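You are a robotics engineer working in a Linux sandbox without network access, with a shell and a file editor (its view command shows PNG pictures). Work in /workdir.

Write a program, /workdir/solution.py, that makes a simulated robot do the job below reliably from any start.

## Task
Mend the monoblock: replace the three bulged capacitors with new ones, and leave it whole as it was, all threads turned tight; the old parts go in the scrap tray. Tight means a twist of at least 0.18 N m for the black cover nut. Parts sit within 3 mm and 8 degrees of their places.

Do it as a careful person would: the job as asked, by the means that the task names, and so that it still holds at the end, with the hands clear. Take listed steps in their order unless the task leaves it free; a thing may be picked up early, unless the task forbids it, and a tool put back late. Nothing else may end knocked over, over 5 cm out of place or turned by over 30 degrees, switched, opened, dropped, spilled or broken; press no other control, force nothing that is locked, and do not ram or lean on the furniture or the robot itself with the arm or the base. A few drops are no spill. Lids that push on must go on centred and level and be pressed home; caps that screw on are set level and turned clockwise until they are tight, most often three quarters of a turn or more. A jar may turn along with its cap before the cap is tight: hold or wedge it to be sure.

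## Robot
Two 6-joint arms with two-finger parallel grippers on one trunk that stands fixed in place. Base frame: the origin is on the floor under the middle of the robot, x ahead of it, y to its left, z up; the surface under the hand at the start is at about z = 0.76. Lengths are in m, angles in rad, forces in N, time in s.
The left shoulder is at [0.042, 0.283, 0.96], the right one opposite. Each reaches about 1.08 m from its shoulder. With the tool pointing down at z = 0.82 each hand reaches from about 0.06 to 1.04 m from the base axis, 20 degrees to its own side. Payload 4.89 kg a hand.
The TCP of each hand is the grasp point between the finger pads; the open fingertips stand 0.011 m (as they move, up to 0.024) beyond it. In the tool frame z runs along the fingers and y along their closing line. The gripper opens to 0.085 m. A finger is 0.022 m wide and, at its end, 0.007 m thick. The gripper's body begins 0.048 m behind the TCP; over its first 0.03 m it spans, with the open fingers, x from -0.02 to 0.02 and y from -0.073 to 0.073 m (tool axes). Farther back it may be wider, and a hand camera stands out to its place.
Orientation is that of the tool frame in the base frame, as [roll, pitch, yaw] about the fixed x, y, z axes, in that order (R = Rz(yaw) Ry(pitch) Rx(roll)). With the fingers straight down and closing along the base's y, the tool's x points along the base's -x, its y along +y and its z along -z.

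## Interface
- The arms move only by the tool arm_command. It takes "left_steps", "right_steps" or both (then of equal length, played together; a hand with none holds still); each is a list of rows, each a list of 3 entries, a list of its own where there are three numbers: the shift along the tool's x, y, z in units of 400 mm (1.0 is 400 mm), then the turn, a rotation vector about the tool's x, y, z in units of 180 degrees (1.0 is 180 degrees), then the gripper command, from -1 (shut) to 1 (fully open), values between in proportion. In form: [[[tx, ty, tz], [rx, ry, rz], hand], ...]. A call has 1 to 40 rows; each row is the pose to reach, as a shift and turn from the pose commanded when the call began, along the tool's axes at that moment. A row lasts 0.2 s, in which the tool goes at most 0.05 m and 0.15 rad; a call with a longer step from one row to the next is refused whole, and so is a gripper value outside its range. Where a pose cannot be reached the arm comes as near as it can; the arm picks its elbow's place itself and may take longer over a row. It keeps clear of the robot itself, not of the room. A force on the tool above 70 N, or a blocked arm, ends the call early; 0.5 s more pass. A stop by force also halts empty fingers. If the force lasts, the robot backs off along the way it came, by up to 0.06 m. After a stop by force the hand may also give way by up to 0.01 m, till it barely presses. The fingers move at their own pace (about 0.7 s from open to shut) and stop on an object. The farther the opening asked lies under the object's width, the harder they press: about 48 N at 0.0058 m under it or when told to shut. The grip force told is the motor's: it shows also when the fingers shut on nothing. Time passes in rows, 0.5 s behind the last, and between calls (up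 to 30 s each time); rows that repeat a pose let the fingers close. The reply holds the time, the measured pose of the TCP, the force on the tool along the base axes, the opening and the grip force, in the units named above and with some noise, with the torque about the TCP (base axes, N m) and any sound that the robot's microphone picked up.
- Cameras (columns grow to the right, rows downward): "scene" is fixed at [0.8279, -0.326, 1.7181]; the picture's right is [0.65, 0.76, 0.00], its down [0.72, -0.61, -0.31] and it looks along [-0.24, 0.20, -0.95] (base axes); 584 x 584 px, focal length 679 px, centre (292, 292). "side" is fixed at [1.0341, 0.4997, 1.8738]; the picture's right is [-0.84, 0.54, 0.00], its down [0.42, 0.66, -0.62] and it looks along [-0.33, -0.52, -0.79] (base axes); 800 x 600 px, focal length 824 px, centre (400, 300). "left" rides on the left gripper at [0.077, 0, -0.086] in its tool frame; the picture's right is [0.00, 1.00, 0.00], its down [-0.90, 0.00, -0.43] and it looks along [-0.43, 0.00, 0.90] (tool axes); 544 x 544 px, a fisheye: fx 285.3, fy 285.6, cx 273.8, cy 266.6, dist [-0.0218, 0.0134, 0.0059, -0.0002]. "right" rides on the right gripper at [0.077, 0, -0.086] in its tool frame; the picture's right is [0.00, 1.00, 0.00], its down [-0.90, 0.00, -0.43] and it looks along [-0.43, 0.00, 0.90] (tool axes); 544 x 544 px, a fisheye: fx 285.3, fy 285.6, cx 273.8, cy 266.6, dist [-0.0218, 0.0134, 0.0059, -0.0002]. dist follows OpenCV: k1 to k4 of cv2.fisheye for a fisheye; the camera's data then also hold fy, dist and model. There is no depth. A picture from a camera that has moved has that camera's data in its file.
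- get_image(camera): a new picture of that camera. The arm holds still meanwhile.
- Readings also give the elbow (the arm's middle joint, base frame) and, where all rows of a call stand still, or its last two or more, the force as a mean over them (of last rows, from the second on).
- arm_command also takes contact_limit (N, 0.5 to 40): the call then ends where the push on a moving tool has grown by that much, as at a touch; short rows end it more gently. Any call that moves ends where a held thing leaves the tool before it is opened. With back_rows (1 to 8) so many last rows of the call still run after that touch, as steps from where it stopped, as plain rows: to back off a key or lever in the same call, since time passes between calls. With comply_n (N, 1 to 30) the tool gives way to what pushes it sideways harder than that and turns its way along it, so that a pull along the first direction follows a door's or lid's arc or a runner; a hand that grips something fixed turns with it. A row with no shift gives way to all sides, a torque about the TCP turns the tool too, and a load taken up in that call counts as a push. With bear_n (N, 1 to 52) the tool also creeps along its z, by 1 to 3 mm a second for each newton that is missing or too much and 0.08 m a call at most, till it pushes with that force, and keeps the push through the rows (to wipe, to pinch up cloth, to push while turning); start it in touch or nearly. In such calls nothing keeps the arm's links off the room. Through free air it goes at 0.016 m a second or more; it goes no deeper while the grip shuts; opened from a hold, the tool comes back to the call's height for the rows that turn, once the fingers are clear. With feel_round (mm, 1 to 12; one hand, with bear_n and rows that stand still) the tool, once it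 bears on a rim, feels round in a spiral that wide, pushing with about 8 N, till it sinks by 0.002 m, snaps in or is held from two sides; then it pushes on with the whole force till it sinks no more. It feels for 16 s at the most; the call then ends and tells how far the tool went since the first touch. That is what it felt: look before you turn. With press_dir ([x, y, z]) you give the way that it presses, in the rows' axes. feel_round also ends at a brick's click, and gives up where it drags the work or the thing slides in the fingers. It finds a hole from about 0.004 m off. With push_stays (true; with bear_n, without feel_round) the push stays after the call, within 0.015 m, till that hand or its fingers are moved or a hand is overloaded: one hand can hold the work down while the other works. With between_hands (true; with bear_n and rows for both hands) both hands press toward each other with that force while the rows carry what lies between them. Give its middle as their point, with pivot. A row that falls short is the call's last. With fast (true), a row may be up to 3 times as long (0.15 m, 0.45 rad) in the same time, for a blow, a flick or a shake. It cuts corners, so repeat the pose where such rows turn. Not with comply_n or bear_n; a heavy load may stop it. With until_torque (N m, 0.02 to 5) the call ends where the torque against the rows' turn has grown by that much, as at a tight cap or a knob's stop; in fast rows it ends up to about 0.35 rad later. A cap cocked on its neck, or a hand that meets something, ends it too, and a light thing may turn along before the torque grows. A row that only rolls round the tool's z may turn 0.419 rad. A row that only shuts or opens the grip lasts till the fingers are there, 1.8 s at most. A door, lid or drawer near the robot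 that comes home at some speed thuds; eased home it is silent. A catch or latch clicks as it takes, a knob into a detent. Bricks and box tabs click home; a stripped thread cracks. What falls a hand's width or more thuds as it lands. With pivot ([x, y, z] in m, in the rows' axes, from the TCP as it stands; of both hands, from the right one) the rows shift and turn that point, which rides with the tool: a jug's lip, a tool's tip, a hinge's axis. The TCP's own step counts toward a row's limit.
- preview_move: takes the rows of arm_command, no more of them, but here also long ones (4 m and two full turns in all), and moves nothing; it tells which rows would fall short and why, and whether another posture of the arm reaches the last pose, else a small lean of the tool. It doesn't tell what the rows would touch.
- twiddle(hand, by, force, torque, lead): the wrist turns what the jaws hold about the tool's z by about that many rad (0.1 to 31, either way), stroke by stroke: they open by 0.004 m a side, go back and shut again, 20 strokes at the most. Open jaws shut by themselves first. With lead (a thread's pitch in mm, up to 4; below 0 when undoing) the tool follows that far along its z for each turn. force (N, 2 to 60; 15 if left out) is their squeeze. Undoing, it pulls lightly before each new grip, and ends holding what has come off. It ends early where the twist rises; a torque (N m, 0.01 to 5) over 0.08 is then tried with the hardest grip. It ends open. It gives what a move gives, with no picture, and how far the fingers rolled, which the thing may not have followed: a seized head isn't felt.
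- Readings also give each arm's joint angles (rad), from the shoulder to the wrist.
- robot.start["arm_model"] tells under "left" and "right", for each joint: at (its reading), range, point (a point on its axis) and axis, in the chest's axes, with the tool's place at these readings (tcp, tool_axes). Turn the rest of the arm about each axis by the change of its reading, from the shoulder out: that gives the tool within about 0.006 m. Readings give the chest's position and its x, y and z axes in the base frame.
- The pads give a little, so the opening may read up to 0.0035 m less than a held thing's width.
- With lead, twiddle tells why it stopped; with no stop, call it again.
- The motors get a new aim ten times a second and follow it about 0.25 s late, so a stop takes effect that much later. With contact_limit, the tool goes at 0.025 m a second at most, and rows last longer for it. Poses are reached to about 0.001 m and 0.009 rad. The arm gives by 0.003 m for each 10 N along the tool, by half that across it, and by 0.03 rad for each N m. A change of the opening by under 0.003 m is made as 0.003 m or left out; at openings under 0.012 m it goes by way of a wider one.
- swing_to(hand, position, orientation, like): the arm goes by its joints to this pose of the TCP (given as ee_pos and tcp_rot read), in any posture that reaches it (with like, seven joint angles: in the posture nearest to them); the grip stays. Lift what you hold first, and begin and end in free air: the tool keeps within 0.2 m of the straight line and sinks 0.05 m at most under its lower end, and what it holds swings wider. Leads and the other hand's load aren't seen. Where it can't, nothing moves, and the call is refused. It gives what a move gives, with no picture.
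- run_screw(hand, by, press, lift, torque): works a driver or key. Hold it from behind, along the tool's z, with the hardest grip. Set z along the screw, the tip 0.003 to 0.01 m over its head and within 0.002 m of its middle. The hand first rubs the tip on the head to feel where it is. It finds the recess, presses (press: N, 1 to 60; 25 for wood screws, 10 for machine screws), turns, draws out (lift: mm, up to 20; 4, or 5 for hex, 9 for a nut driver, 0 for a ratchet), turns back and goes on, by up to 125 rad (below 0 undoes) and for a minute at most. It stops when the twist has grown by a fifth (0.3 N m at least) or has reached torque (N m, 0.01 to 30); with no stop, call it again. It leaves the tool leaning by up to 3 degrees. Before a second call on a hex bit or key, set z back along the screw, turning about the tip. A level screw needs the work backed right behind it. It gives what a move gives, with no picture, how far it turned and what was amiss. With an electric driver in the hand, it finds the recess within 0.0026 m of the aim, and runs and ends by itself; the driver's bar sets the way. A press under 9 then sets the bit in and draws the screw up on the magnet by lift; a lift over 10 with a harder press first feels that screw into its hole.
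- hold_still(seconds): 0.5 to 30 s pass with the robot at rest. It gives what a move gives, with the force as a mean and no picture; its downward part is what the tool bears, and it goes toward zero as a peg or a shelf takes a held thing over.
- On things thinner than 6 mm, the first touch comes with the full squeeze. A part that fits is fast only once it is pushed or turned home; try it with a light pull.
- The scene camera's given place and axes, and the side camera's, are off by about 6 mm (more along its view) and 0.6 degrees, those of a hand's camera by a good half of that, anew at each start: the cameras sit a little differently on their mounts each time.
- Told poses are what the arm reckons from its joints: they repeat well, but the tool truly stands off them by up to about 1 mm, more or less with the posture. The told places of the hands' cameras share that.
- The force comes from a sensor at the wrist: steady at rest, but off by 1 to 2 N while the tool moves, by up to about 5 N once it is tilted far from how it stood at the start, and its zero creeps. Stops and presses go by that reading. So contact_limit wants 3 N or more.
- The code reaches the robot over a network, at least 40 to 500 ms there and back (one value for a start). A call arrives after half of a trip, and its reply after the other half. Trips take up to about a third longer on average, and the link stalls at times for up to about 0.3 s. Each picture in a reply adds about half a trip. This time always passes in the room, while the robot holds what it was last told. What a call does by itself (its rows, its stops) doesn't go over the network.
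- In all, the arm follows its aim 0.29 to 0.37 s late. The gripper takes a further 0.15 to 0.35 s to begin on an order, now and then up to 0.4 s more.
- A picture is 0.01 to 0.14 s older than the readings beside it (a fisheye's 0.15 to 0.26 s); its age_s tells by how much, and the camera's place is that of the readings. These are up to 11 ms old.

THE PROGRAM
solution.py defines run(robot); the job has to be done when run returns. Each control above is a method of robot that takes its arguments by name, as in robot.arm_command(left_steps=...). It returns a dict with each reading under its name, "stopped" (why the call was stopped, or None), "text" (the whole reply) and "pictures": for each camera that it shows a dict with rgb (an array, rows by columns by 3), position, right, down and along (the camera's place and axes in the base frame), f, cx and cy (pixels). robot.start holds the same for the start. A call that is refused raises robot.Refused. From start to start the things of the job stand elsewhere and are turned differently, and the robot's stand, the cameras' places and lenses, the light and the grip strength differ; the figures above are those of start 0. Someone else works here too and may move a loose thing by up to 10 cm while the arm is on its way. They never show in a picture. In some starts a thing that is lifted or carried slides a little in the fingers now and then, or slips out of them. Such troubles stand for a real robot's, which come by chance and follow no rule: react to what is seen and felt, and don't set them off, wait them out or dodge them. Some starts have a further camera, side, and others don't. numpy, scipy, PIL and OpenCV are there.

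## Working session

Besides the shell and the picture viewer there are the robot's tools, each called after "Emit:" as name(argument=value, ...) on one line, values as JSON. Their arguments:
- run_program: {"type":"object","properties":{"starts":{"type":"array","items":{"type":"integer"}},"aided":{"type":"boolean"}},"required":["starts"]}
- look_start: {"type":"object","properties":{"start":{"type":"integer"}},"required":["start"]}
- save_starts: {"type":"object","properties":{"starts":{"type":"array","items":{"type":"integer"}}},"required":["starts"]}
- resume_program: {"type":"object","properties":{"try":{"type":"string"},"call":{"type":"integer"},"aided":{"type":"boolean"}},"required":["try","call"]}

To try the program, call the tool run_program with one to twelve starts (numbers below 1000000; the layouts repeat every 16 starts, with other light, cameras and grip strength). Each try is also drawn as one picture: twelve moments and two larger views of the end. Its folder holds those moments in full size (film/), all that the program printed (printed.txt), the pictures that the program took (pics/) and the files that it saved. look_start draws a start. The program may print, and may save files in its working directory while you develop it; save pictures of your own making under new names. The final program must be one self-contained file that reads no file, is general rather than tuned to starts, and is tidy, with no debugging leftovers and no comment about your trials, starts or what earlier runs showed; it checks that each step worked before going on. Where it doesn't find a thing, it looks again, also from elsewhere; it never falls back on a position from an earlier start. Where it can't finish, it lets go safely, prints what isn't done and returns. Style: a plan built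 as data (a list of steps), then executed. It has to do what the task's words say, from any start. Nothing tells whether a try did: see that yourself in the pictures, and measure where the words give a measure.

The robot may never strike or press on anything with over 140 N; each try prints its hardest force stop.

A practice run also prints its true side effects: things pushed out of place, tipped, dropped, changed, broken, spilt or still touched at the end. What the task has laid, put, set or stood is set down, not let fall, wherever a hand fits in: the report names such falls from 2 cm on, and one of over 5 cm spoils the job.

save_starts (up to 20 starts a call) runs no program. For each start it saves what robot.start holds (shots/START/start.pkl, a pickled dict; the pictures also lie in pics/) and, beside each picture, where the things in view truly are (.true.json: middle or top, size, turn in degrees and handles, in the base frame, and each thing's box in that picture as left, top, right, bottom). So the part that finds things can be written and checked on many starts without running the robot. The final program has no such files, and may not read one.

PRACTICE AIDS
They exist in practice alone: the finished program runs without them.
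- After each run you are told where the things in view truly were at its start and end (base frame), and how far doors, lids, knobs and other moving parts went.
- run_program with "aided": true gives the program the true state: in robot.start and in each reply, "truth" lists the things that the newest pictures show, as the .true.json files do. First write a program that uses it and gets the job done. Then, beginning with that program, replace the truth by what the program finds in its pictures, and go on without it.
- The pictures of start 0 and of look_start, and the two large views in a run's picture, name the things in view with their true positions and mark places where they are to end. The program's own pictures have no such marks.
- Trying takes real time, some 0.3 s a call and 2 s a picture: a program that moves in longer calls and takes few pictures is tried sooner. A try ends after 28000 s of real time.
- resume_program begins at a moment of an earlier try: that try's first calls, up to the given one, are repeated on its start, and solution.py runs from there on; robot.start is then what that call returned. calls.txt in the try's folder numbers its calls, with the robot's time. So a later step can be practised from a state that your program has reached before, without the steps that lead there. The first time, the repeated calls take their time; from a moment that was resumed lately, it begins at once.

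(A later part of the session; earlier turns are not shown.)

Emit:
resume_program(try="runs/003_start0", call=18, aided=true)

```text
start 0: the program crashed; ended at 223 s after 12 calls; force stops 1, the hardest at 110 N; side effects: ca cover is still touched; ca nut1 is still touched; picture: runs/004_start0/film.png
truly, at the start (base frame, m): finned cover middle [0.738, -0.01, 0.835], turned -90.0 degrees; new capacitor middle [0.645, -0.253, 0.784], turned 47.0 degrees; new capacitor middle [0.845, -0.19, 0.778], turned -49.0 degrees; new capacitor middle [0.646, -0.162, 0.784], turned 46.0 degrees; black cover nut middle [0.738, 0.073, 0.855], turned -90.0 degrees; black cover nut middle [0.738, -0.093, 0.855], turned -90.0 degrees; scrap tray top [0.723, -0.342, 0.776], turned -90.0 degrees; scrap tray middle [0.723, -0.342, 0.784], turned -90.0 degrees; monoblock chassis middle [0.738, -0.007, 0.813], turned -90.0 degrees; teal job board middle [0.708, -0.03, 0.772], turned -90.0 degrees; cross screwdriver middle [0.94, 0.19, 0.775], turned -6.0 degrees; flat screwdriver middle [0.95, 0.135, 0.775], turned 5.0 degrees; sponge middle [0.9, -0.32, 0.776]; steel parts dish middle [0.92, 0.37, 0.781], turned -90.0 degrees; pliers middle [0.94, 0.042, 0.768], turned -10.0 degrees; insulating tape middle [0.89, -0.05, 0.769], turned -90.0 degrees
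truly, at the end (base frame, m): finned cover middle [0.738, -0.01, 0.835], turned -90.0 degrees; new capacitor middle [0.645, -0.253, 0.785], turned 47.0 degrees; new capacitor middle [0.845, -0.19, 0.778], turned -49.0 degrees; new capacitor middle [0.646, -0.161, 0.785], turned 46.0 degrees; black cover nut middle [0.738, 0.073, 0.855], turned -90.0 degrees; black cover nut middle [0.738, 0.009, 0.875], turned 102.0 degrees; scrap tray top [0.723, -0.342, 0.776], turned -90.0 degrees; monoblock chassis middle [0.738, -0.007, 0.813], turned -90.0 degrees; teal job board middle [0.708, -0.03, 0.772], turned -90.0 degrees; insulating tape middle [0.89, -0.05, 0.769], turned -90.0 degrees; pliers middle [0.94, 0.042, 0.768], turned -10.0 degrees; block battery middle [0.87, -0.152, 0.768], turned -80.0 degrees; flat screwdriver middle [0.95, 0.135, 0.775], turned 5.0 degrees; insulating tape middle [0.97, -0.06, 0.769], turned -90.0 degrees; cross screwdriver middle [0.94, 0.19, 0.775], turned -6.0 degrees; block battery middle [0.929, -0.172, 0.768], turned -110.0 degrees
93, 0.896], 'size': [0.024, 0.024, 0.014], 'yaw': 78.0, 'tilt': 1, 'foot_top_z': [0.889, 0.903]}
 t 219.7 p [ 0.7377 -0.0906  0.9172] rot [ 3.14e+00 -1.00e-03  1.92e-01] F [ 0.3 -0.1 -0.5] T [ 0.02  0.   -0.01] w 0.0239 48.0 stop None []
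     ['right hand out of reach, approached as far as the arm can: row 4 (row 4: joint 6 at its end (1 is at the shoulder); short by 0.002 m and 0.087 rad)']
 t 220.6 p [ 0.7371 -0.0899  0.9173] rot [-3.142e+00 -1.000e-03  1.900e-01] F [ 0.6  0.  -0.2] T [0.   0.06 0.  ] w 0.0239 47.8 stop None []
     ['right hand out of reach, approached as far as the arm can: row 1 (row 1: joint 6 at its end (1 is at the shoulder); short by 0.001 m and 0.122 rad)']
 t 222.0 p [0.7353 0.0089 0.9019] rot [-3.142e+00 -1.000e-03  1.920e-01] F [ 0.5 -0.4 -0.1] T [0.04 0.05 0.03] w 0.0239 48.2 stop None []
 t 223.3 p [0.739  0.0092 0.8921] rot [ 3.14  -0.01   0.192] F [ 1.3 -0.6  4.9] T [-0.04  0.03  0.01] w 0.0239 47.3 stop stopped in row 3 (right hand): the force on the tool passed its limit at 110 N (the readings are from after the stop); the commanded pose is now the measured one []
     ['stops so far: 1, the hardest at 110 N', 'stopped in row 3 (right hand): the force on the tool passed its limit at 110 N (the readings are from after the stop); the commanded pose is now the measured one']
      T {'name': 'black cover nut', 'centre': [0.738, 0.073, 0.855], 'size': [0.024, 0.024, 0.014], 'yaw': -90.0, 'tilt': 0, 'foot_top_z': [0.848, 0.862]}
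      T {'name': 'black cover nut', 'centre': [0.738, 0.009, 0.875], 'size': [0.024, 0.024, 0.014], 'yaw': 102.0, 'tilt': 0, 'foot_top_z': [0.868, 0.882]}
Traceback (most recent call last):
  File "solution.py", line 59, in run
    R.move([0.72,-0.19,0.785],down(0),contact_limit=4,step=0.004); tr(R.pic('a12'),['nut'])
    ~~~~~~^^^^^^^^^^^^^^^^^^^^^^^^^^^^^^^^^^^^^^^^^^^^^^^^^^^^^^^
  File "solution.py", line 30, in move
    s.last=s.r.arm_command(**{s.side+'_steps':rows},**kw); s.p,s.R=p,R
           ~~~~~~~~~~~~~~~^^^^^^^^^^^^^^^^^^^^^^^^^^^^^^^
Refused: the rows must be a list of 1 to 40 entries
```

```bash
cd /workdir; head -8 runs/004_start0/printed.txt | cut -c1-250; cat runs/004_start0/calls.txt | tail -14; cat > dev/lib0.py <<'E'
import numpy as np, cv2, pickle, time
from scipy.spatial.transform import Rotation as Rot
np.set_printoptions(precision=4,suppress=True)
def down(yaw=0.0, tilt=0.0):
    """tool pointing down; yaw about base z; tilt about tool y"""
    return Rot.from_euler('z', yaw).as_matrix() @ np.diag([-1.0, 1, -1]) @ Rot.from_euler('y', tilt).as_matrix()

def gcmd(w): return float(np.clip(w/0.085*2-1,-1,1))

class Arm:
    def __init__(s, robot, side):
        s.r=robot; s.side=side; s.last=robot.start; s.g=gcmd(robot.start[side+'_grip_width'])
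        if robot.start[side+'_grip_force']>5: s.g=-1
        s.sync()
    def sync(s):
        s.p=np.array(s.last[s.side+'_ee_pos']); s.R=Rot.from_euler('xyz',s.last[s.side+'_tcp_rot']).as_matrix()
    def yawtilt(s):
        q=s.get('joint angles'); guess=(q[0]-q[6]) if s.side=='right' else (q[6]-q[0])
        y=s.R[:,1]; yaw=np.arctan2(-y[0],y[1]); yaw=guess+(yaw-guess+np.pi)%(2*np.pi)-np.pi
        tilt=Rot.from_matrix(down(yaw).T@s.R).as_rotvec()[1]
        return yaw,tilt
    def get(s,k): return np.array(s.last[s.side+'_'+k])
    def show(s,tag=''):
        r=s.last
        print(tag,'t',r['t'],'p',s.get('ee_pos'),'rot',s.get('tcp_rot'),'F',s.get('force'),'T',s.get('ft_torque'),'w',s.get('grip_width'),s.get('grip_force'))
        extra=[l for l in r['text'].split('\n') if not l.startswith(('left_','right_','t:','chest','right joints','left joints'))]
        if extra: print('    ',extra)
    def move(s,p=None,yaw=None,tilt=None,w=None,step=0.04,rstep=0.13,hold=0,tag='',**kw):
        p=s.p if p is None else np.array(p,float)
        y0,t0=s.yawtilt(); yaw=y0 if yaw is None else yaw; tilt=t0 if tilt is None else tilt
        if w is not None: s.g=gcmd(w)
        n=int(max(1,np.ceil(np.linalg.norm(p-s.p)/step),np.ceil(np.hypot(yaw-y0,tilt-t0)/rstep)))
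        poses=[(s.p+(p-s.p)*i/n,down(y0+(yaw-y0)*i/n,t0+(tilt-t0)*i/n)) for i in range(1,n+1)]
        poses+=[poses[-1]]*hold
        k=20 if abs(yaw-y0)>2.8 else 40
        for i in range(0,len(poses),k):
            rows=[[list(s.R.T@(q-s.p)/0.4),list(Rot.from_matrix(s.R.T@Q).as_rotvec()/np.pi),s.g] for q,Q in poses[i:i+k]]
            s.last=s.r.arm_command(**{s.side+'_steps':rows},**kw); s.p,s.R=poses[i:i+k][-1]
            s.show(tag)
            if 'out of reach' in s.last['text']: raise RuntimeError('reach')
            if s.last['stopped'] or kw.get('bear_n') or kw.get('comply_n'): s.sync(); break
        return s.last
    def grip(s,w,tag='grip'):
        s.g=gcmd(w)
        s.last=s.r.arm_command(**{s.side+'_steps':[[[0,0,0],[0,0,0],s.g]]}); s.show(tag)
    def call(s,name,**kw):
        s.last=getattr(s.r,name)(hand=s.side,**kw); s.sync(); s.show(name); s.g=-1 if s.get('grip_force')>3 else gcmd(s.get('grip_width'))
    def pic(s,name,cam=None):
        r=s.r.get_image(camera=cam or s.side)
        pickle.dump(r,open(name+'.pkl','wb'))
        return r
def things(r,name): return [t for t in r['truth'] if t['name']==name]
def tr(r,words=('nut','cover','capac')):
    for t in r['truth']:
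        if any(w in t['name'] for w in words): print('      T',*t.values())
E
cat dev/lib0.py > solution.py; cat >> solution.py <<'E'
def run(robot):
    R=Arm(robot,'right'); L=Arm(robot,'left')
    R.move([0.738,-0.093,0.915],0,0); R.pic('a10')
    R.move([0.72,-0.19,0.92],0)
    R.move([0.72,-0.19,0.81],0); tr(R.pic('a11'),['nut'])
    R.move([0.72,-0.19,0.785],0,contact_limit=4,step=0.004); tr(R.pic('a12'),['nut'])
    R.grip(0.04)
    R.move([0.72,-0.19,0.91],0)
    R.move([0.738,0.073,0.91],0); R.pic('a13')
    R.move([0.738,0.073,0.876],0)
    for i in range(6):
        R.call('twiddle',by=-31,force=30,lead=-1.0)
        tr(R.pic('a6'),['nut'])
        if R.get('grip_force')>3: break
    R.move(R.p+[0,0,0.03])
    R.move([0.738,0.073,0.915],0,0)
    R.move([0.72,-0.25,0.915],0)
    R.move([0.72,-0.25,0.81],0)
    R.move([0.72,-0.25,0.785],0,contact_limit=4,step=0.004)
    R.grip(0.04)
    R.move([0.72,-0.25,0.92],0)
    R.move([0.738,-0.01,0.92],0); R.pic('b0')
    R.move([0.738,-0.01,0.92],np.pi/2); tr(R.pic('b1'))
E
```

```text
twiddle t 217.1 p [ 0.7379 -0.0932  0.8884] rot [-3.136e+00  2.000e-03 -2.270e-01] F [ 0.5 -0.3 -0.2] T [0.05 0.06 0.01] w 0.0239 47.5 stop it has come off its thread and is still held []
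     ['fingers rolled: -3.142', 'strokes: 2', 'stopped: it has come off its thread and is still held']
      T {'name': 'black cover nut', 'centre': [0.738, 0.073, 0.855], 'size': [0.024, 0.024, 0.014], 'yaw': -90.0, 'tilt': 0, 'foot_top_z': [0.848, 0.862]}
      T {'name': 'black cover nut', 'centre': [0.738, -0.093, 0.866], 'size': [0.024, 0.024, 0.014], 'yaw': 78.0, 'tilt': 1, 'foot_top_z': [0.859, 0.873]}
 t 218.1 p [ 0.7377 -0.0933  0.9182] rot [-3.136e+00  2.000e-03 -2.270e-01] F [ 0.4 -0.4 -0.4] T [ 0.03  0.05 -0.01] w 0.0239 47.8 stop None []
      T {'name': 'black cover nut', 'centre': [0.738, 0.073, 0.855], 'size': [0.024, 0.024, 0.014], 'yaw': -90.0, 'tilt': 0, 'foot_top_z': [0.848, 0.862]}
      T {'name': 'black cover nut', 'centre': [0.738, -0.093, 0.896], 'size': [0.024, 0.024, 0.014], 'yaw': 78.0, 'tilt': 1, 'foot_top_z': [0.889, 0.903]}
 t 219.7 p [ 0.7377 -0.0906  0.9172] rot [ 3.14e+00 -1.00e-03  1.92e-01] F [ 0.3 -0.1 -0.5] T [ 0.02  0.   -0.01] w 0.0239 48.0 stop None []
16 135.2 s get_image
17 198.8 s twiddle
18 198.8 s get_image
19 217.1 s twiddle
20 217.2 s get_image
21 218.1 s arm_command
22 218.1 s get_image
23 219.7 s arm_command
24 219.7 s get_image
25 220.6 s arm_command
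26 220.7 s get_image
27 222.0 s arm_command
28 223.3 s arm_command
29 223.3 s get_image
```

Emit:
resume_program(try="runs/004_start0", call=22, aided=true)

```text
start 0: the program ran to its end; ended at 450 s after 31 calls; force stops 0; side effects: none; picture: runs/005_start0/film.png
truly, at the start (base frame, m): finned cover middle [0.738, -0.01, 0.835], turned -90.0 degrees; new capacitor middle [0.645, -0.253, 0.784], turned 47.0 degrees; new capacitor middle [0.845, -0.19, 0.778], turned -49.0 degrees; new capacitor middle [0.646, -0.162, 0.784], turned 46.0 degrees; black cover nut middle [0.738, 0.073, 0.855], turned -90.0 degrees; black cover nut middle [0.738, -0.093, 0.855], turned -90.0 degrees; scrap tray top [0.723, -0.342, 0.776], turned -90.0 degrees; scrap tray middle [0.723, -0.342, 0.784], turned -90.0 degrees; monoblock chassis middle [0.738, -0.007, 0.813], turned -90.0 degrees; teal job board middle [0.708, -0.03, 0.772], turned -90.0 degrees; cross screwdriver middle [0.94, 0.19, 0.775], turned -6.0 degrees; flat screwdriver middle [0.95, 0.135, 0.775], turned 5.0 degrees; sponge middle [0.9, -0.32, 0.776]; steel parts dish middle [0.92, 0.37, 0.781], turned -90.0 degrees; pliers middle [0.94, 0.042, 0.768], turned -10.0 degrees; insulating tape middle [0.89, -0.05, 0.769], turned -90.0 degrees
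truly, at the end (base frame, m): finned cover middle [0.738, -0.01, 0.835], turned -90.0 degrees; new capacitor middle [0.645, -0.253, 0.785], turned 47.0 degrees; new capacitor middle [0.845, -0.19, 0.778], turned -49.0 degrees; new capacitor middle [0.646, -0.161, 0.785], turned 46.0 degrees; black cover nut middle [0.72, -0.25, 0.779], turned -91.0 degrees; black cover nut middle [0.721, -0.19, 0.779], turned -88.0 degrees; scrap tray top [0.723, -0.342, 0.776], turned -90.0 degrees; monoblock chassis middle [0.738, -0.007, 0.813], turned -90.0 degrees; teal job board middle [0.708, -0.03, 0.772], turned -90.0 degrees; insulating tape middle [0.89, -0.05, 0.769], turned -90.0 degrees; block battery middle [0.87, -0.152, 0.768], turned -80.0 degrees; pliers middle [0.94, 0.042, 0.768], turned -10.0 degrees; insulating tape middle [0.97, -0.06, 0.769], turned -90.0 degrees; flat screwdriver middle [0.95, 0.135, 0.775], turned 5.0 degrees; block battery middle [0.929, -0.172, 0.768], turned -110.0 degrees; cross screwdriver middle [0.94, 0.19, 0.775], turned -6.0 degrees
     ['fingers rolled: -12.566', 'strokes: 5']
      T black cover nut [0.738, 0.073, 0.859] [0.024, 0.024, 0.014] 89.0 0 [0.852, 0.866]
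      T black cover nut [0.721, -0.19, 0.779] [0.024, 0.024, 0.014] -88.0 0 [0.772, 0.786]
twiddle t 429.3 p [0.7375 0.0728 0.8875] rot [-3.135 -0.004 -0.014] F [ 0.  -0.2 -0.2] T [ 0.03 -0.02  0.  ] w 0.0239 47.4
     ['fingers rolled: -12.566', 'strokes: 5', 'stopped: it has come off its thread and is still held']
      T black cover nut [0.738, 0.073, 0.866] [0.024, 0.024, 0.014] 89.0 0 [0.859, 0.873]
      T black cover nut [0.721, -0.19, 0.779] [0.024, 0.024, 0.014] -88.0 0 [0.772, 0.786]
 t 430.2 p [0.7376 0.0729 0.9175] rot [-3.14  -0.002 -0.014] F [ 0.2 -0.4 -0.4] T [0.07 0.01 0.01] w 0.0239 47.5
 t 434.9 p [0.7381 0.0732 0.9157] rot [-3.142  0.    -2.511] F [ 0.4 -0.3  0.3] T [0.03 0.03 0.  ] w 0.0239 48.0
 t 436.6 p [0.7382 0.0732 0.9154] rot [-3.141  0.     3.141] F [ 0.7 -0.8  0. ] T [0.08 0.09 0.  ] w 0.0239 47.6
 t 439.1 p [ 0.7212 -0.2503  0.915 ] rot [-3.141  0.    -3.14 ] F [ 0.1 -0.4 -0.3] T [ 0.06 -0.01  0.02] w 0.0239 47.2
 t 440.4 p [ 0.7201 -0.2502  0.81  ] rot [-3.141  0.    -3.14 ] F [0.6 0.  0.2] T [0.01 0.06 0.01] w 0.0239 47.9
 t 441.9 p [ 0.7202 -0.2501  0.8007] rot [-3.141  0.    -3.14 ] F [ 0.2 -0.3  1.1] T [0.06 0.02 0.01] w 0.0239 47.8
     ["stopped in row 5 (right hand): the force on the tool changed by as much as was asked; the commanded pose now lies on the row's line, as far along as the tool got"]
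grip t 443.2 p [ 0.7202 -0.2501  0.8007] rot [-3.141  0.    -3.14 ] F [ 0.2 -0.6 -0.1] T [0.07 0.   0.02] w 0.0397 0.0
 t 444.7 p [ 0.7204 -0.2503  0.9204] rot [-3.141  0.    -3.14 ] F [ 0.4 -0.6  0. ] T [0.1  0.03 0.01] w 0.0397 0.1
 t 446.9 p [ 0.7377 -0.0098  0.9195] rot [-3.14  -0.002 -3.14 ] F [ 1.1 -0.4  0.4] T [ 0.04  0.13 -0.01] w 0.0397 0.0
 t 450.4 p [ 0.7379 -0.0103  0.9198] rot [ 3.14   0.    -1.572] F [ 0.7 -0.2 -0.4] T [ 0.02  0.06 -0.01] w 0.0397 0.1
      T finned cover [0.738, -0.01, 0.835] [0.2, 0.13, 0.066] -90.0 0 [0.802, 0.868]
      T new capacitor [0.645, -0.253, 0.785] [0.025, 0.025, 0.037] 47.0 90 [0.771, 0.798]
      T new capacitor [0.845, -0.19, 0.778] [0.025, 0.025, 0.037] -49.0 180 [0.76, 0.797]
      T new capacitor [0.646, -0.161, 0.785] [0.025, 0.025, 0.037] 46.0 90 [0.771, 0.798]
      T black cover nut [0.72, -0.25, 0.779] [0.024, 0.024, 0.014] -91.0 0 [0.772, 0.786]
      T black cover nut [0.721, -0.19, 0.779] [0.024, 0.024, 0.014] -88.0 0 [0.772, 0.786]
```

```bash
cd /workdir; R=$(ls -d runs/*|tail -1); cut -c1-220 $R/printed.txt; tail -3 $R/calls.txt; ls $R/pics
```

```text
 t 222.9 p [ 0.7381 -0.093   0.9156] rot [ 3.14   0.    -2.756] F [ 0.   0.4 -0.1] T [-0.05 -0.01  0.02] w 0.0239 47.4
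 t 224.1 p [ 0.7382 -0.0931  0.9153] rot [ 3.14   0.    -3.137] F [ 0.2 -0.7 -0.6] T [0.09 0.02 0.02] w 0.0239 47.8
 t 225.5 p [ 0.7202 -0.1896  0.92  ] rot [ 3.14   0.    -3.137] F [ 0.2 -0.4 -0.2] T [0.02 0.02 0.  ] w 0.0239 47.7
 t 226.8 p [ 0.7209 -0.1897  0.8109] rot [ 3.14   0.    -3.134] F [ 0.3 -0.1  0. ] T [-0.01  0.03  0.  ] w 0.0239 48.1
      T black cover nut [0.738, 0.073, 0.855] [0.024, 0.024, 0.014] -90.0 0 [0.848, 0.862]
      T black cover nut [0.721, -0.19, 0.788] [0.024, 0.024, 0.014] -88.0 0 [0.781, 0.795]
 t 228.4 p [ 0.7209 -0.1899  0.8015] rot [ 3.14   0.    -3.136] F [-0.2  0.   1. ] T [ 0.   -0.04  0.  ] w 0.0239 47.8
     ["stopped in row 5 (right hand): the force on the tool changed by as much as was asked; the commanded pose now lies on the row's line, as far along as the tool got"]
      T black cover nut [0.738, 0.073, 0.855] [0.024, 0.024, 0.014] -90.0 0 [0.848, 0.862]
      T black cover nut [0.721, -0.19, 0.779] [0.024, 0.024, 0.014] -88.0 0 [0.772, 0.786]
grip t 229.8 p [ 0.7209 -0.1899  0.8015] rot [ 3.14   0.    -3.134] F [-0.3 -0.1  0.2] T [ 0.   -0.06  0.01] w 0.0397 0.0
 t 231.1 p [ 0.7197 -0.1893  0.9099] rot [-3.138 -0.002  3.14 ] F [ 0.2  0.  -0.2] T [-0.02  0.02  0.  ] w 0.0397 0.1
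 t 233.2 p [0.7384 0.0739 0.9089] rot [-3.135 -0.002  3.14 ] F [-0.1 -0.3 -0.2] T [ 0.04 -0.01  0.  ] w 0.0397 0.1
 t 234.2 p [0.7387 0.0737 0.8753] rot [-3.138 -0.002  3.14 ] F [ 0.   0.2 -0.1] T [-0.02 -0.01  0.01] w 0.0397 0.1
twiddle t 303.0 p [0.7377 0.0727 0.8783] rot [-3.131 -0.004 -0.016] F [ 0.4 -0.7 -0.1] T [0.09 0.04 0.  ] w 0.0357 0.2
     ['fingers rolled: -15.708', 'strokes: 6']
      T black cover nut [0.738, 0.073, 0.857] [0.024, 0.024, 0.014] 89.0 0 [0.85, 0.864]
      T black cover nut [0.721, -0.19, 0.779] [0.024, 0.024, 0.014] -88.0 0 [0.772, 0.786]
twiddle t 367.3 p [0.7379 0.0731 0.8801] rot [ 3.141  0.    -0.012] F [ 0.2  0.  -0.2] T [-0.01  0.02  0.01] w 0.0357 0.2
     ['fingers rolled: -12.566', 'strokes: 5']
      T black cover nut [0.738, 0.073, 0.859] [0.024, 0.024, 0.014] 89.0 0 [0.852, 0.866]
      T black cover nut [0.721, -0.19, 0.779] [0.024, 0.024, 0.014] -88.0 0 [0.772, 0.786]
twiddle t 429.3 p [0.7375 0.0728 0.8875] rot [-3.135 -0.004 -0.014] F [ 0.  -0.2 -0.2] T [ 0.03 -0.02  0.  ] w 0.0239 47.4
     ['fingers rolled: -12.566', 'strokes: 5', 'stopped: it has come off its thread and is still held']
      T black cover nut [0.738, 0.073, 0.866] [0.024, 0.024, 0.014] 89.0 0 [0.859, 0.873]
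      T black cover nut [0.721, -0.19, 0.779] [0.024, 0.024, 0.014] -88.0 0 [0.772, 0.786]
 t 430.2 p [0.7376 0.0729 0.9175] rot [-3.14  -0.002 -0.014] F [ 0.2 -0.4 -0.4] T [0.07 0.01 0.01] w 0.0239 47.5
 t 434.9 p [0.7381 0.0732 0.9157] rot [-3.142  0.    -2.511] F [ 0.4 -0.3  0.3] T [0.03 0.03 0.  ] w 0.0239 48.0
 t 436.6 p [0.7382 0.0732 0.9154] rot [-3.141  0.     3.141] F [ 0.7 -0.8  0. ] T [0.08 0.09 0.  ] w 0.0239 47.6
 t 439.1 p [ 0.7212 -0.2503  0.915 ] rot [-3.141  0.    -3.14 ] F [ 0.1 -0.4 -0.3] T [ 0.06 -0.01  0.02] w 0.0239 47.2
 t 440.4 p [ 0.7201 -0.2502  0.81  ] rot [-3.141  0.    -3.14 ] F [0.6 0.  0.2] T [0.01 0.06 0.01] w 0.0239 47.9
 t 441.9 p [ 0.7202 -0.2501  0.8007] rot [-3.141  0.    -3.14 ] F [ 0.2 -0.3  1.1] T [0.06 0.02 0.01] w 0.0239 47.8
     ["stopped in row 5 (right hand): the force on the tool changed by as much as was asked; the commanded pose now lies on the row's line, as far along as the tool got"]
grip t 443.2 p [ 0.7202 -0.2501  0.8007] rot [-3.141  0.    -3.14 ] F [ 0.2 -0.6 -0.1] T [0.07 0.   0.02] w 0.0397 0.0
 t 444.7 p [ 0.7204 -0.2503  0.9204] rot [-3.141  0.    -3.14 ] F [ 0.4 -0.6  0. ] T [0.1  0.03 0.01] w 0.0397 0.1
 t 446.9 p [ 0.7377 -0.0098  0.9195] rot [-3.14  -0.002 -3.14 ] F [ 1.1 -0.4  0.4] T [ 0.04  0.13 -0.01] w 0.0397 0.0
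 t 450.4 p [ 0.7379 -0.0103  0.9198] rot [ 3.14   0.    -1.572] F [ 0.7 -0.2 -0.4] T [ 0.02  0.06 -0.01] w 0.0397 0.1
      T finned cover [0.738, -0.01, 0.835] [0.2, 0.13, 0.066] -90.0 0 [0.802, 0.868]
      T new capacitor [0.645, -0.253, 0.785] [0.025, 0.025, 0.037] 47.0 90 [0.771, 0.798]
      T new capacitor [0.845, -0.19, 0.778] [0.025, 0.025, 0.037] -49.0 180 [0.76, 0.797]
      T new capacitor [0.646, -0.161, 0.785] [0.025, 0.025, 0.037] 46.0 90 [0.771, 0.798]
      T black cover nut [0.72, -0.25, 0.779] [0.024, 0.024, 0.014] -91.0 0 [0.772, 0.786]
      T black cover nut [0.721, -0.19, 0.779] [0.024, 0.024, 0.014] -88.0 0 [0.772, 0.786]
51 446.9 s get_image
52 450.4 s arm_command
53 450.4 s get_image
030_right.json
030_right.png
033_right.json
033_right.png
036_right.json
036_right.png
038_right.json
038_right.png
043_right.json
043_right.png
047_right.json
047_right.png
050_right.json
050_right.png
053_right.json
053_right.png
063_right.json
063_right.png
065_right.json
065_right.png
```

View /workdir/tmp/a.jpg

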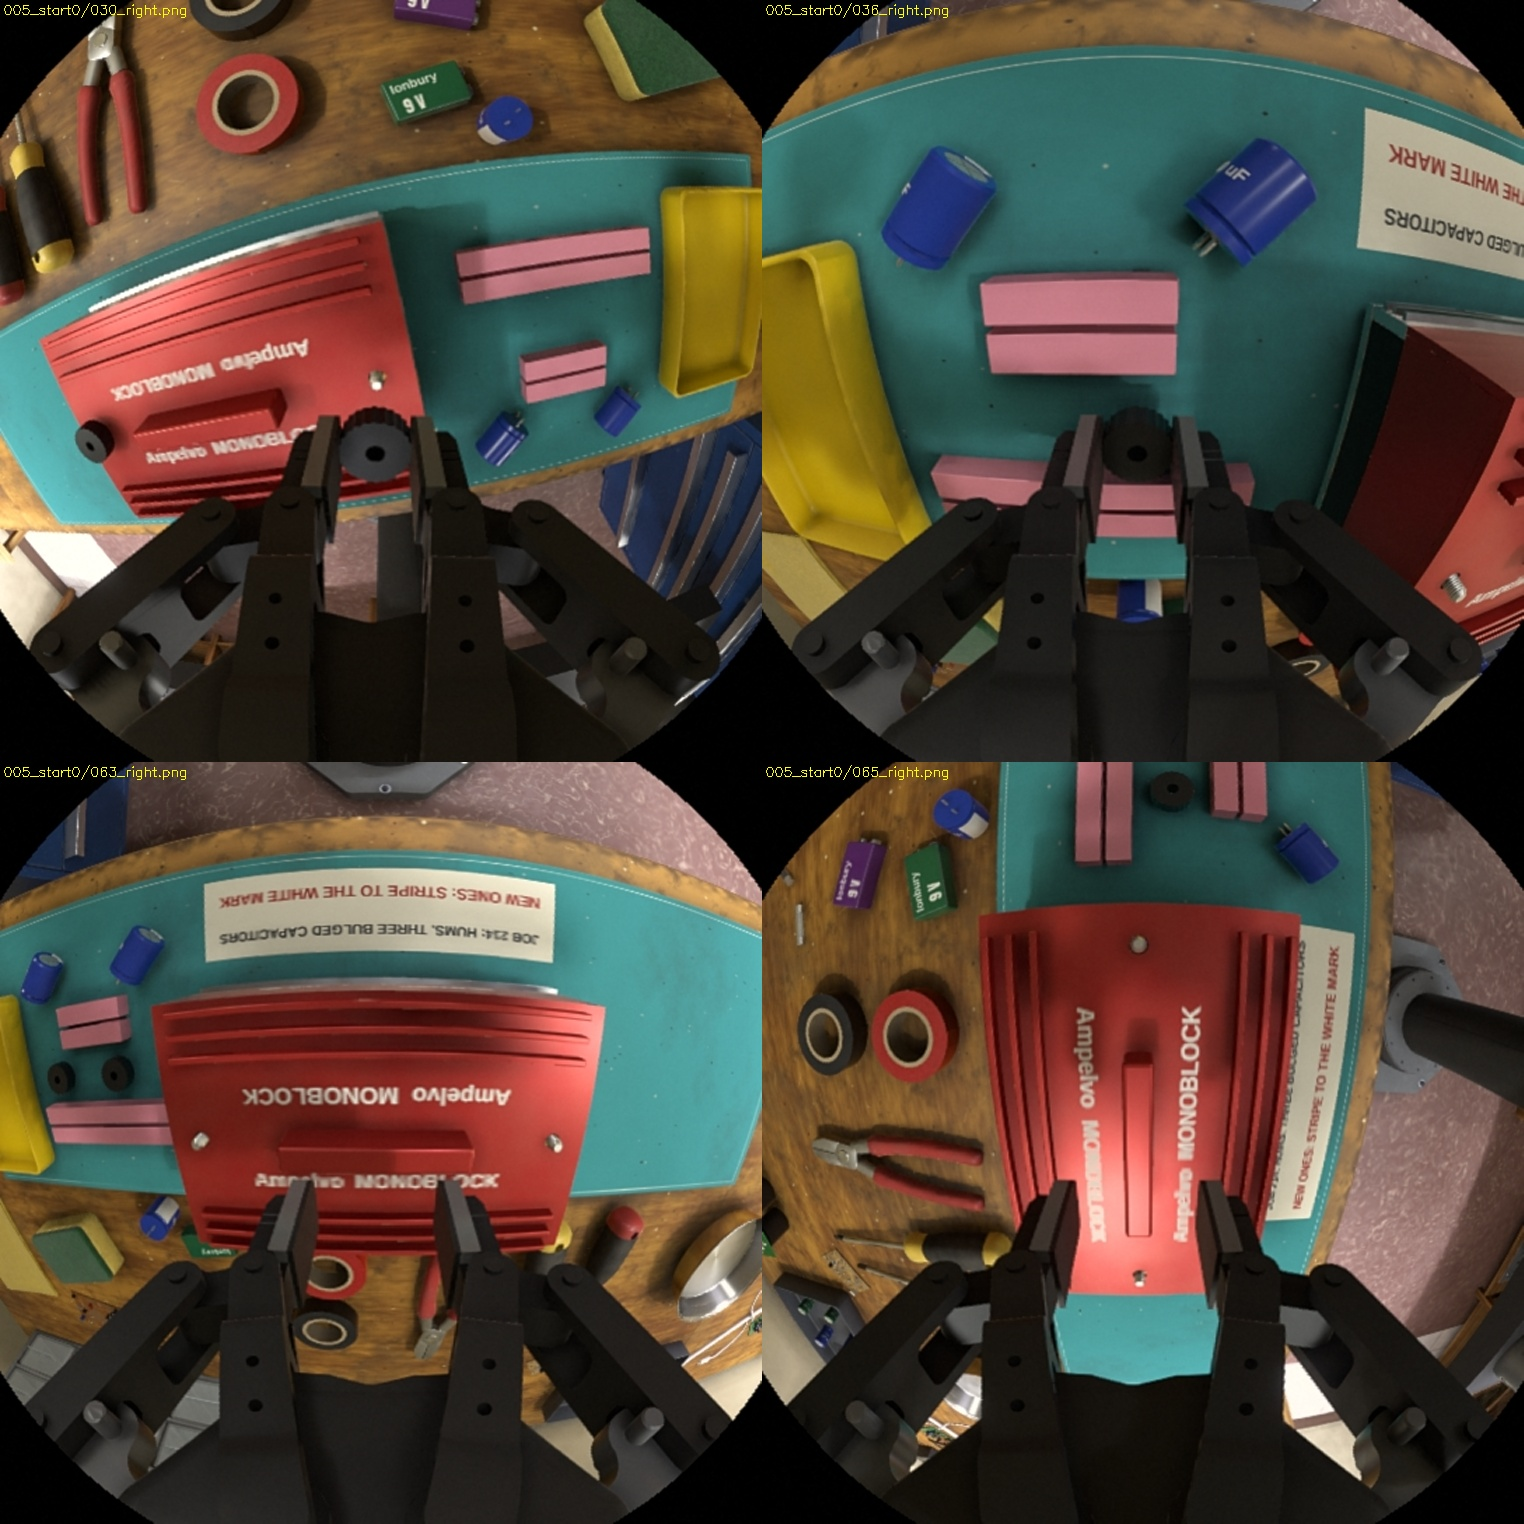

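```bash
cd /workdir; cat dev/lib0.py > solution.py; cat >> solution.py <<'E'
def run(robot):
    R=Arm(robot,'right'); L=Arm(robot,'left')
    L.move([0.55,0.45,1.05])
    R.move([0.738,-0.01,0.877],np.pi/2,0,w=0.03)
    R.grip(0.0)
    R.move([0.738,-0.01,0.887],step=0.005,hold=2); tr(R.pic('c0'),['cover'])
    R.move([0.738,-0.01,0.95],step=0.015,hold=2); tr(R.pic('c1'))
    R.pic('c1s','side')
    R.move([0.738,0.225,0.95],step=0.03); tr(R.pic('c2'))
    R.move([0.738,0.225,0.857],step=0.03)
    R.move([0.738,0.225,0.84],step=0.004,contact_limit=5)
    R.grip(0.04)
    R.move([0.738,0.225,0.93])
    R.move([0.76,-0.01,0.93],0)
    r=R.pic('c3'); print(r['truth'])
    R.move([0.80,-0.01,0.88],0,w=0.085); R.pic('c4')
    R.move([0.738,0.06,0.90],np.pi/2); R.pic('c5')
    R.pic('c6','scene')
E
```

```text
(no output)
```

Emit:
resume_program(try="runs/005_start0", call=53, aided=true)

```text
start 0: the program crashed; ended at 461 s after 9 calls; force stops 0; side effects: ca cover is still touched; picture: runs/006_start0/film.png
truly, at the start (base frame, m): finned cover middle [0.738, -0.01, 0.835], turned -90.0 degrees; new capacitor middle [0.645, -0.253, 0.784], turned 47.0 degrees; new capacitor middle [0.845, -0.19, 0.778], turned -49.0 degrees; new capacitor middle [0.646, -0.162, 0.784], turned 46.0 degrees; black cover nut middle [0.738, 0.073, 0.855], turned -90.0 degrees; black cover nut middle [0.738, -0.093, 0.855], turned -90.0 degrees; scrap tray top [0.723, -0.342, 0.776], turned -90.0 degrees; scrap tray middle [0.723, -0.342, 0.784], turned -90.0 degrees; monoblock chassis middle [0.738, -0.007, 0.813], turned -90.0 degrees; teal job board middle [0.708, -0.03, 0.772], turned -90.0 degrees; cross screwdriver middle [0.94, 0.19, 0.775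], turned -6.0 degrees; flat screwdriver middle [0.95, 0.135, 0.775], turned 5.0 degrees; sponge middle [0.9, -0.32, 0.776]; steel parts dish middle [0.92, 0.37, 0.781], turned -90.0 degrees; pliers middle [0.94, 0.042, 0.768], turned -10.0 degrees; insulating tape middle [0.89, -0.05, 0.769], turned -90.0 degrees
truly, at the end (base frame, m): clamp bar middle [0.76, -0.01, 0.834], turned -90.0 degrees; finned cover middle [0.737, 0.165, 0.908], turned -90.0 degrees; new capacitor middle [0.645, -0.253, 0.785], turned 47.0 degrees; new capacitor middle [0.845, -0.19, 0.778], turned -49.0 degrees; new capacitor middle [0.646, -0.161, 0.785], turned 46.0 degrees; black cover nut middle [0.72, -0.25, 0.779], turned -91.0 degrees; black cover nut middle [0.721, -0.19, 0.779], turned -88.0 degrees; bulged capacitor middle [0.76, 0.032, 0.806], turned -90.0 degrees; bulged capacitor middle [0.76, -0.01, 0.806], turned -90.0 degrees; bulged capacitor middle [0.76, -0.052, 0.806], turned -90.0 degrees; scrap tray top [0.723, -0.342, 0.776], turned -90.0 degrees; monoblock chassis middle [0.738, -0.007, 0.813], turned -90.0 degrees; cross screwdriver middle [0.94, 0.19, 0.775], turned -6.0 degrees; flat screwdriver middle [0.95, 0.135, 0.775], turned 5.0 degrees; teal job board middle [0.708, -0.03, 0.772], turned -90.0 degrees; pliers middle [0.94, 0.042, 0.768], turned -10.0 degrees
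 t 452.5 p [0.5493 0.4509 1.0501] rot [-3.138  0.002  3.142] F [-0.1  0.  -0.3] T [ 0.02 -0.02  0.02] w 0.0853 0.0
 t 453.6 p [ 0.7387 -0.009   0.8776] rot [ 3.14   0.    -1.566] F [ 0.2 -0.5 -0.4] T [0.07 0.02 0.01] w 0.0295 0.1
grip t 455.1 p [ 0.7388 -0.009   0.8775] rot [ 3.14   0.    -1.566] F [ 0.3 -0.4  0.1] T [ 0.12 -0.01  0.  ] w 0.0121 47.7
 t 456.8 p [ 0.7388 -0.0091  0.8871] rot [ 3.14   0.    -1.566] F [ 0.1  0.2 -3.4] T [-0.03  0.    0.  ] w 0.0121 47.4
      T finned cover [0.739, -0.01, 0.844] [0.2, 0.13, 0.066] -90.0 0 [0.812, 0.877]
      T black cover nut [0.72, -0.25, 0.779] [0.024, 0.024, 0.014] -91.0 0 [0.772, 0.786]
      T black cover nut [0.721, -0.19, 0.779] [0.024, 0.024, 0.014] -88.0 0 [0.772, 0.786]
 t 459.0 p [ 0.7385 -0.0096  0.9503] rot [ 3.14   0.    -1.566] F [ 0.5  0.  -3. ] T [0.   0.05 0.  ] w 0.0121 47.9
      T finned cover [0.738, -0.011, 0.907] [0.2, 0.13, 0.066] -90.0 0 [0.874, 0.94]
      T new capacitor [0.645, -0.253, 0.785] [0.025, 0.025, 0.037] 47.0 90 [0.771, 0.798]
      T new capacitor [0.845, -0.19, 0.778] [0.025, 0.025, 0.037] -49.0 180 [0.76, 0.797]
      T new capacitor [0.646, -0.161, 0.785] [0.025, 0.025, 0.037] 46.0 90 [0.771, 0.798]
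      T black cover nut [0.72, -0.25, 0.779] [0.024, 0.024, 0.014] -91.0 0 [0.772, 0.786]
      T black cover nut [0.721, -0.19, 0.779] [0.024, 0.024, 0.014] -88.0 0 [0.772, 0.786]
 t 461.2 p [0.737  0.1659 0.9503] rot [-3.136  0.005 -1.566] F [ 0.  -0.7 -3.8] T [ 0.1  -0.01  0.  ] w 0.0121 48.0
     ['right hand out of reach, approached as far as the arm can: row 7 (row 7: joint 3 at its end (1 is at the shoulder); short by 0.03 m and 0.0 rad)']
Traceback (most recent call last):
  File "solution.py", line 64, in run
    R.move([0.738,0.225,0.95],step=0.03); tr(R.pic('c2'))
    ~~~~~~^^^^^^^^^^^^^^^^^^^^^^^^^^^^^^
  File "solution.py", line 40, in move
    if 'out of reach' in s.last['text']: raise RuntimeError('reach')
                                         ^^^^^^^^^^^^^^^^^^^^^^^^^^^
RuntimeError: reach
```

```bash
cd /workdir; R=$(ls -d runs/*|tail -1); cut -c1-220 $R/printed.txt | grep -v '^\[{'; tail -3 $R/calls.txt; ls $R/pics | grep png; python3 -c "
import pickle
for t in pickle.load(open('$R/c3.pkl','rb'))['truth']: print(t)"
```

```text
 t 452.5 p [0.5493 0.4509 1.0501] rot [-3.138  0.002  3.142] F [-0.1  0.  -0.3] T [ 0.02 -0.02  0.02] w 0.0853 0.0
 t 453.6 p [ 0.7387 -0.009   0.8776] rot [ 3.14   0.    -1.566] F [ 0.2 -0.5 -0.4] T [0.07 0.02 0.01] w 0.0295 0.1
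grip t 455.1 p [ 0.7388 -0.009   0.8775] rot [ 3.14   0.    -1.566] F [ 0.3 -0.4  0.1] T [ 0.12 -0.01  0.  ] w 0.0121 47.7
 t 456.8 p [ 0.7388 -0.0091  0.8871] rot [ 3.14   0.    -1.566] F [ 0.1  0.2 -3.4] T [-0.03  0.    0.  ] w 0.0121 47.4
      T finned cover [0.739, -0.01, 0.844] [0.2, 0.13, 0.066] -90.0 0 [0.812, 0.877]
      T black cover nut [0.72, -0.25, 0.779] [0.024, 0.024, 0.014] -91.0 0 [0.772, 0.786]
      T black cover nut [0.721, -0.19, 0.779] [0.024, 0.024, 0.014] -88.0 0 [0.772, 0.786]
 t 459.0 p [ 0.7385 -0.0096  0.9503] rot [ 3.14   0.    -1.566] F [ 0.5  0.  -3. ] T [0.   0.05 0.  ] w 0.0121 47.9
      T finned cover [0.738, -0.011, 0.907] [0.2, 0.13, 0.066] -90.0 0 [0.874, 0.94]
      T new capacitor [0.645, -0.253, 0.785] [0.025, 0.025, 0.037] 47.0 90 [0.771, 0.798]
      T new capacitor [0.845, -0.19, 0.778] [0.025, 0.025, 0.037] -49.0 180 [0.76, 0.797]
      T new capacitor [0.646, -0.161, 0.785] [0.025, 0.025, 0.037] 46.0 90 [0.771, 0.798]
      T black cover nut [0.72, -0.25, 0.779] [0.024, 0.024, 0.014] -91.0 0 [0.772, 0.786]
      T black cover nut [0.721, -0.19, 0.779] [0.024, 0.024, 0.014] -88.0 0 [0.772, 0.786]
 t 461.2 p [0.737  0.1659 0.9503] rot [-3.136  0.005 -1.566] F [ 0.  -0.7 -3.8] T [ 0.1  -0.01  0.  ] w 0.0121 48.0
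     ['right hand out of reach, approached as far as the arm can: row 7 (row 7: joint 3 at its end (1 is at the shoulder); short by 0.03 m and 0.0 rad)']
Traceback (most recent call last):
  File "solution.py", line 64, in run
    R.move([0.738,0.225,0.95],step=0.03); tr(R.pic('c2'))
    ~~~~~~^^^^^^^^^^^^^^^^^^^^^^^^^^^^^^
  File "solution.py", line 40, in move
    if 'out of reach' in s.last['text']: raise RuntimeError('reach')
                                         ^^^^^^^^^^^^^^^^^^^^^^^^^^^
RuntimeError: reach
60 459.0 s get_image
61 459.1 s get_image
62 461.2 s arm_command
067_right.png
073_right.png
075_right.png
076_side.pngTraceback (most recent call last):
  File "<string>", line 3, in <module>
    for t in pickle.load(open('runs/006_start0/c3.pkl','rb'))['truth']: print(t)
                         ~~~~^^^^^^^^^^^^^^^^^^^^^^^^^^^^^^^
FileNotFoundError: [Errno 2] No such file or directory: 'runs/006_start0/c3.pkl'
```

```bash
cd /workdir; cat dev/lib0.py > solution.py; cat >> solution.py <<'E'
def run(robot):
    R=Arm(robot,'right'); L=Arm(robot,'left')
    R.move([0.70,0.205,0.94],step=0.03); tr(R.pic('c2'),['cover'])
    R.move([0.70,0.205,0.857],step=0.03)
    R.move([0.70,0.205,0.84],step=0.004,contact_limit=5)
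    R.grip(0.04)
    R.move([0.70,0.205,0.93])
    R.move([0.76,-0.01,0.93],0)
    r=R.pic('c3')
    R.move([0.80,-0.01,0.885],0,w=0.085); R.pic('c4')
    R.move([0.738,0.04,0.90],np.pi/2); R.pic('c5')
    R.move([0.70,-0.01,0.885],np.pi); R.pic('c7')
    R.move([0.66,-0.2,0.95],np.pi/2); R.pic('c6','scene')
E
```

```text
(no output)
```

Emit:
resume_program(try="runs/006_start0", call=61, aided=true)

```text
start 0: the program ran to its end; ended at 482 s after 16 calls; force stops 0; side effects: none; picture: runs/007_start0/film.png
truly, at the start (base frame, m): finned cover middle [0.738, -0.01, 0.835], turned -90.0 degrees; new capacitor middle [0.645, -0.253, 0.784], turned 47.0 degrees; new capacitor middle [0.845, -0.19, 0.778], turned -49.0 degrees; new capacitor middle [0.646, -0.162, 0.784], turned 46.0 degrees; black cover nut middle [0.738, 0.073, 0.855], turned -90.0 degrees; black cover nut middle [0.738, -0.093, 0.855], turned -90.0 degrees; scrap tray top [0.723, -0.342, 0.776], turned -90.0 degrees; scrap tray middle [0.723, -0.342, 0.784], turned -90.0 degrees; monoblock chassis middle [0.738, -0.007, 0.813], turned -90.0 degrees; teal job board middle [0.708, -0.03, 0.772], turned -90.0 degrees; cross screwdriver middle [0.94, 0.19, 0.775], turned -6.0 degrees; flat screwdriver middle [0.95, 0.135, 0.775], turned 5.0 degrees; sponge middle [0.9, -0.32, 0.776]; steel parts dish middle [0.92, 0.37, 0.781], turned -90.0 degrees; pliers middle [0.94, 0.042, 0.768], turned -10.0 degrees; insulating tape middle [0.89, -0.05, 0.769], turned -90.0 degrees
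truly, at the end (base frame, m): clamp bar middle [0.76, -0.01, 0.834], turned -90.0 degrees; finned cover middle [0.701, 0.205, 0.805], turned -90.0 degrees; new capacitor middle [0.645, -0.253, 0.785], turned 47.0 degrees; new capacitor middle [0.845, -0.19, 0.778], turned -49.0 degrees; new capacitor middle [0.646, -0.161, 0.785], turned 46.0 degrees; black cover nut middle [0.72, -0.25, 0.779], turned -91.0 degrees; black cover nut middle [0.721, -0.19, 0.779], turned -88.0 degrees; bulged capacitor middle [0.76, 0.032, 0.806], turned -90.0 degrees; bulged capacitor middle [0.76, -0.01, 0.806], turned -90.0 degrees; bulged capacitor middle [0.76, -0.052, 0.806], turned -90.0 degrees; scrap tray top [0.723, -0.342, 0.776], turned -90.0 degrees; scrap tray middle [0.723, -0.342, 0.784], turned -90.0 degrees; teal job board middle [0.708, -0.03, 0.772], turned -90.0 degrees; monoblock chassis middle [0.738, -0.007, 0.813], turned -90.0 degrees; block battery middle [0.87, -0.152, 0.768], turned -80.0 degrees; sponge middle [0.9, -0.32, 0.776]
 t 461.4 p [0.7003 0.2058 0.9395] rot [-3.138  0.002 -1.565] F [ 0.5  0.  -3.8] T [0.02 0.04 0.02] w 0.0121 47.7
      T finned cover [0.701, 0.205, 0.897] [0.2, 0.13, 0.066] -90.0 0 [0.863, 0.93]
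      T black cover nut [0.72, -0.25, 0.779] [0.024, 0.024, 0.014] -91.0 0 [0.772, 0.786]
      T black cover nut [0.721, -0.19, 0.779] [0.024, 0.024, 0.014] -88.0 0 [0.772, 0.786]
 t 462.8 p [0.7008 0.2055 0.8579] rot [-3.138  0.004 -1.565] F [ 0.6 -0.9 -3.4] T [ 0.13  0.06 -0.01] w 0.0121 47.5
 t 464.4 p [0.7009 0.2055 0.8473] rot [-3.138  0.002 -1.567] F [ 0.4 -0.9 -2.2] T [0.13 0.11 0.06] w 0.0121 47.7
     ["stopped in row 5 (right hand): the force on the tool changed by as much as was asked; the commanded pose now lies on the row's line, as far along as the tool got"]
grip t 465.7 p [0.7009 0.2055 0.8473] rot [-3.138  0.002 -1.565] F [ 0.6 -0.5  0.2] T [0.06 0.06 0.02] w 0.0403 0.2
 t 467.1 p [0.6994 0.2053 0.9299] rot [-3.138  0.002 -1.565] F [ 0.3 -0.8 -0.1] T [0.1  0.02 0.01] w 0.0403 0.0
 t 470.4 p [ 0.7596 -0.0105  0.9307] rot [ 3.138  0.    -3.141] F [0.7 0.3 0.2] T [-0.04  0.06  0.01] w 0.0403 0.2
 t 472.2 p [ 0.8    -0.01    0.8854] rot [ 3.141 -0.003 -3.14 ] F [0.7 0.  0. ] T [0.   0.08 0.02] w 0.0849 0.1
 t 475.5 p [0.738  0.0397 0.9004] rot [-3.14  -0.002 -1.571] F [ 0.3 -0.7  0.2] T [0.09 0.03 0.01] w 0.0849 0.1
 t 478.9 p [ 0.6996 -0.0101  0.8861] rot [ 3.14  -0.002  0.   ] F [0.4 0.  0.1] T [0.01 0.02 0.  ] w 0.0849 0.1
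 t 482.3 p [ 0.6592 -0.2     0.9511] rot [ 3.142 -0.002 -1.571] F [ 0.4 -0.3  0. ] T [0.04 0.04 0.  ] w 0.0849 0.2
```

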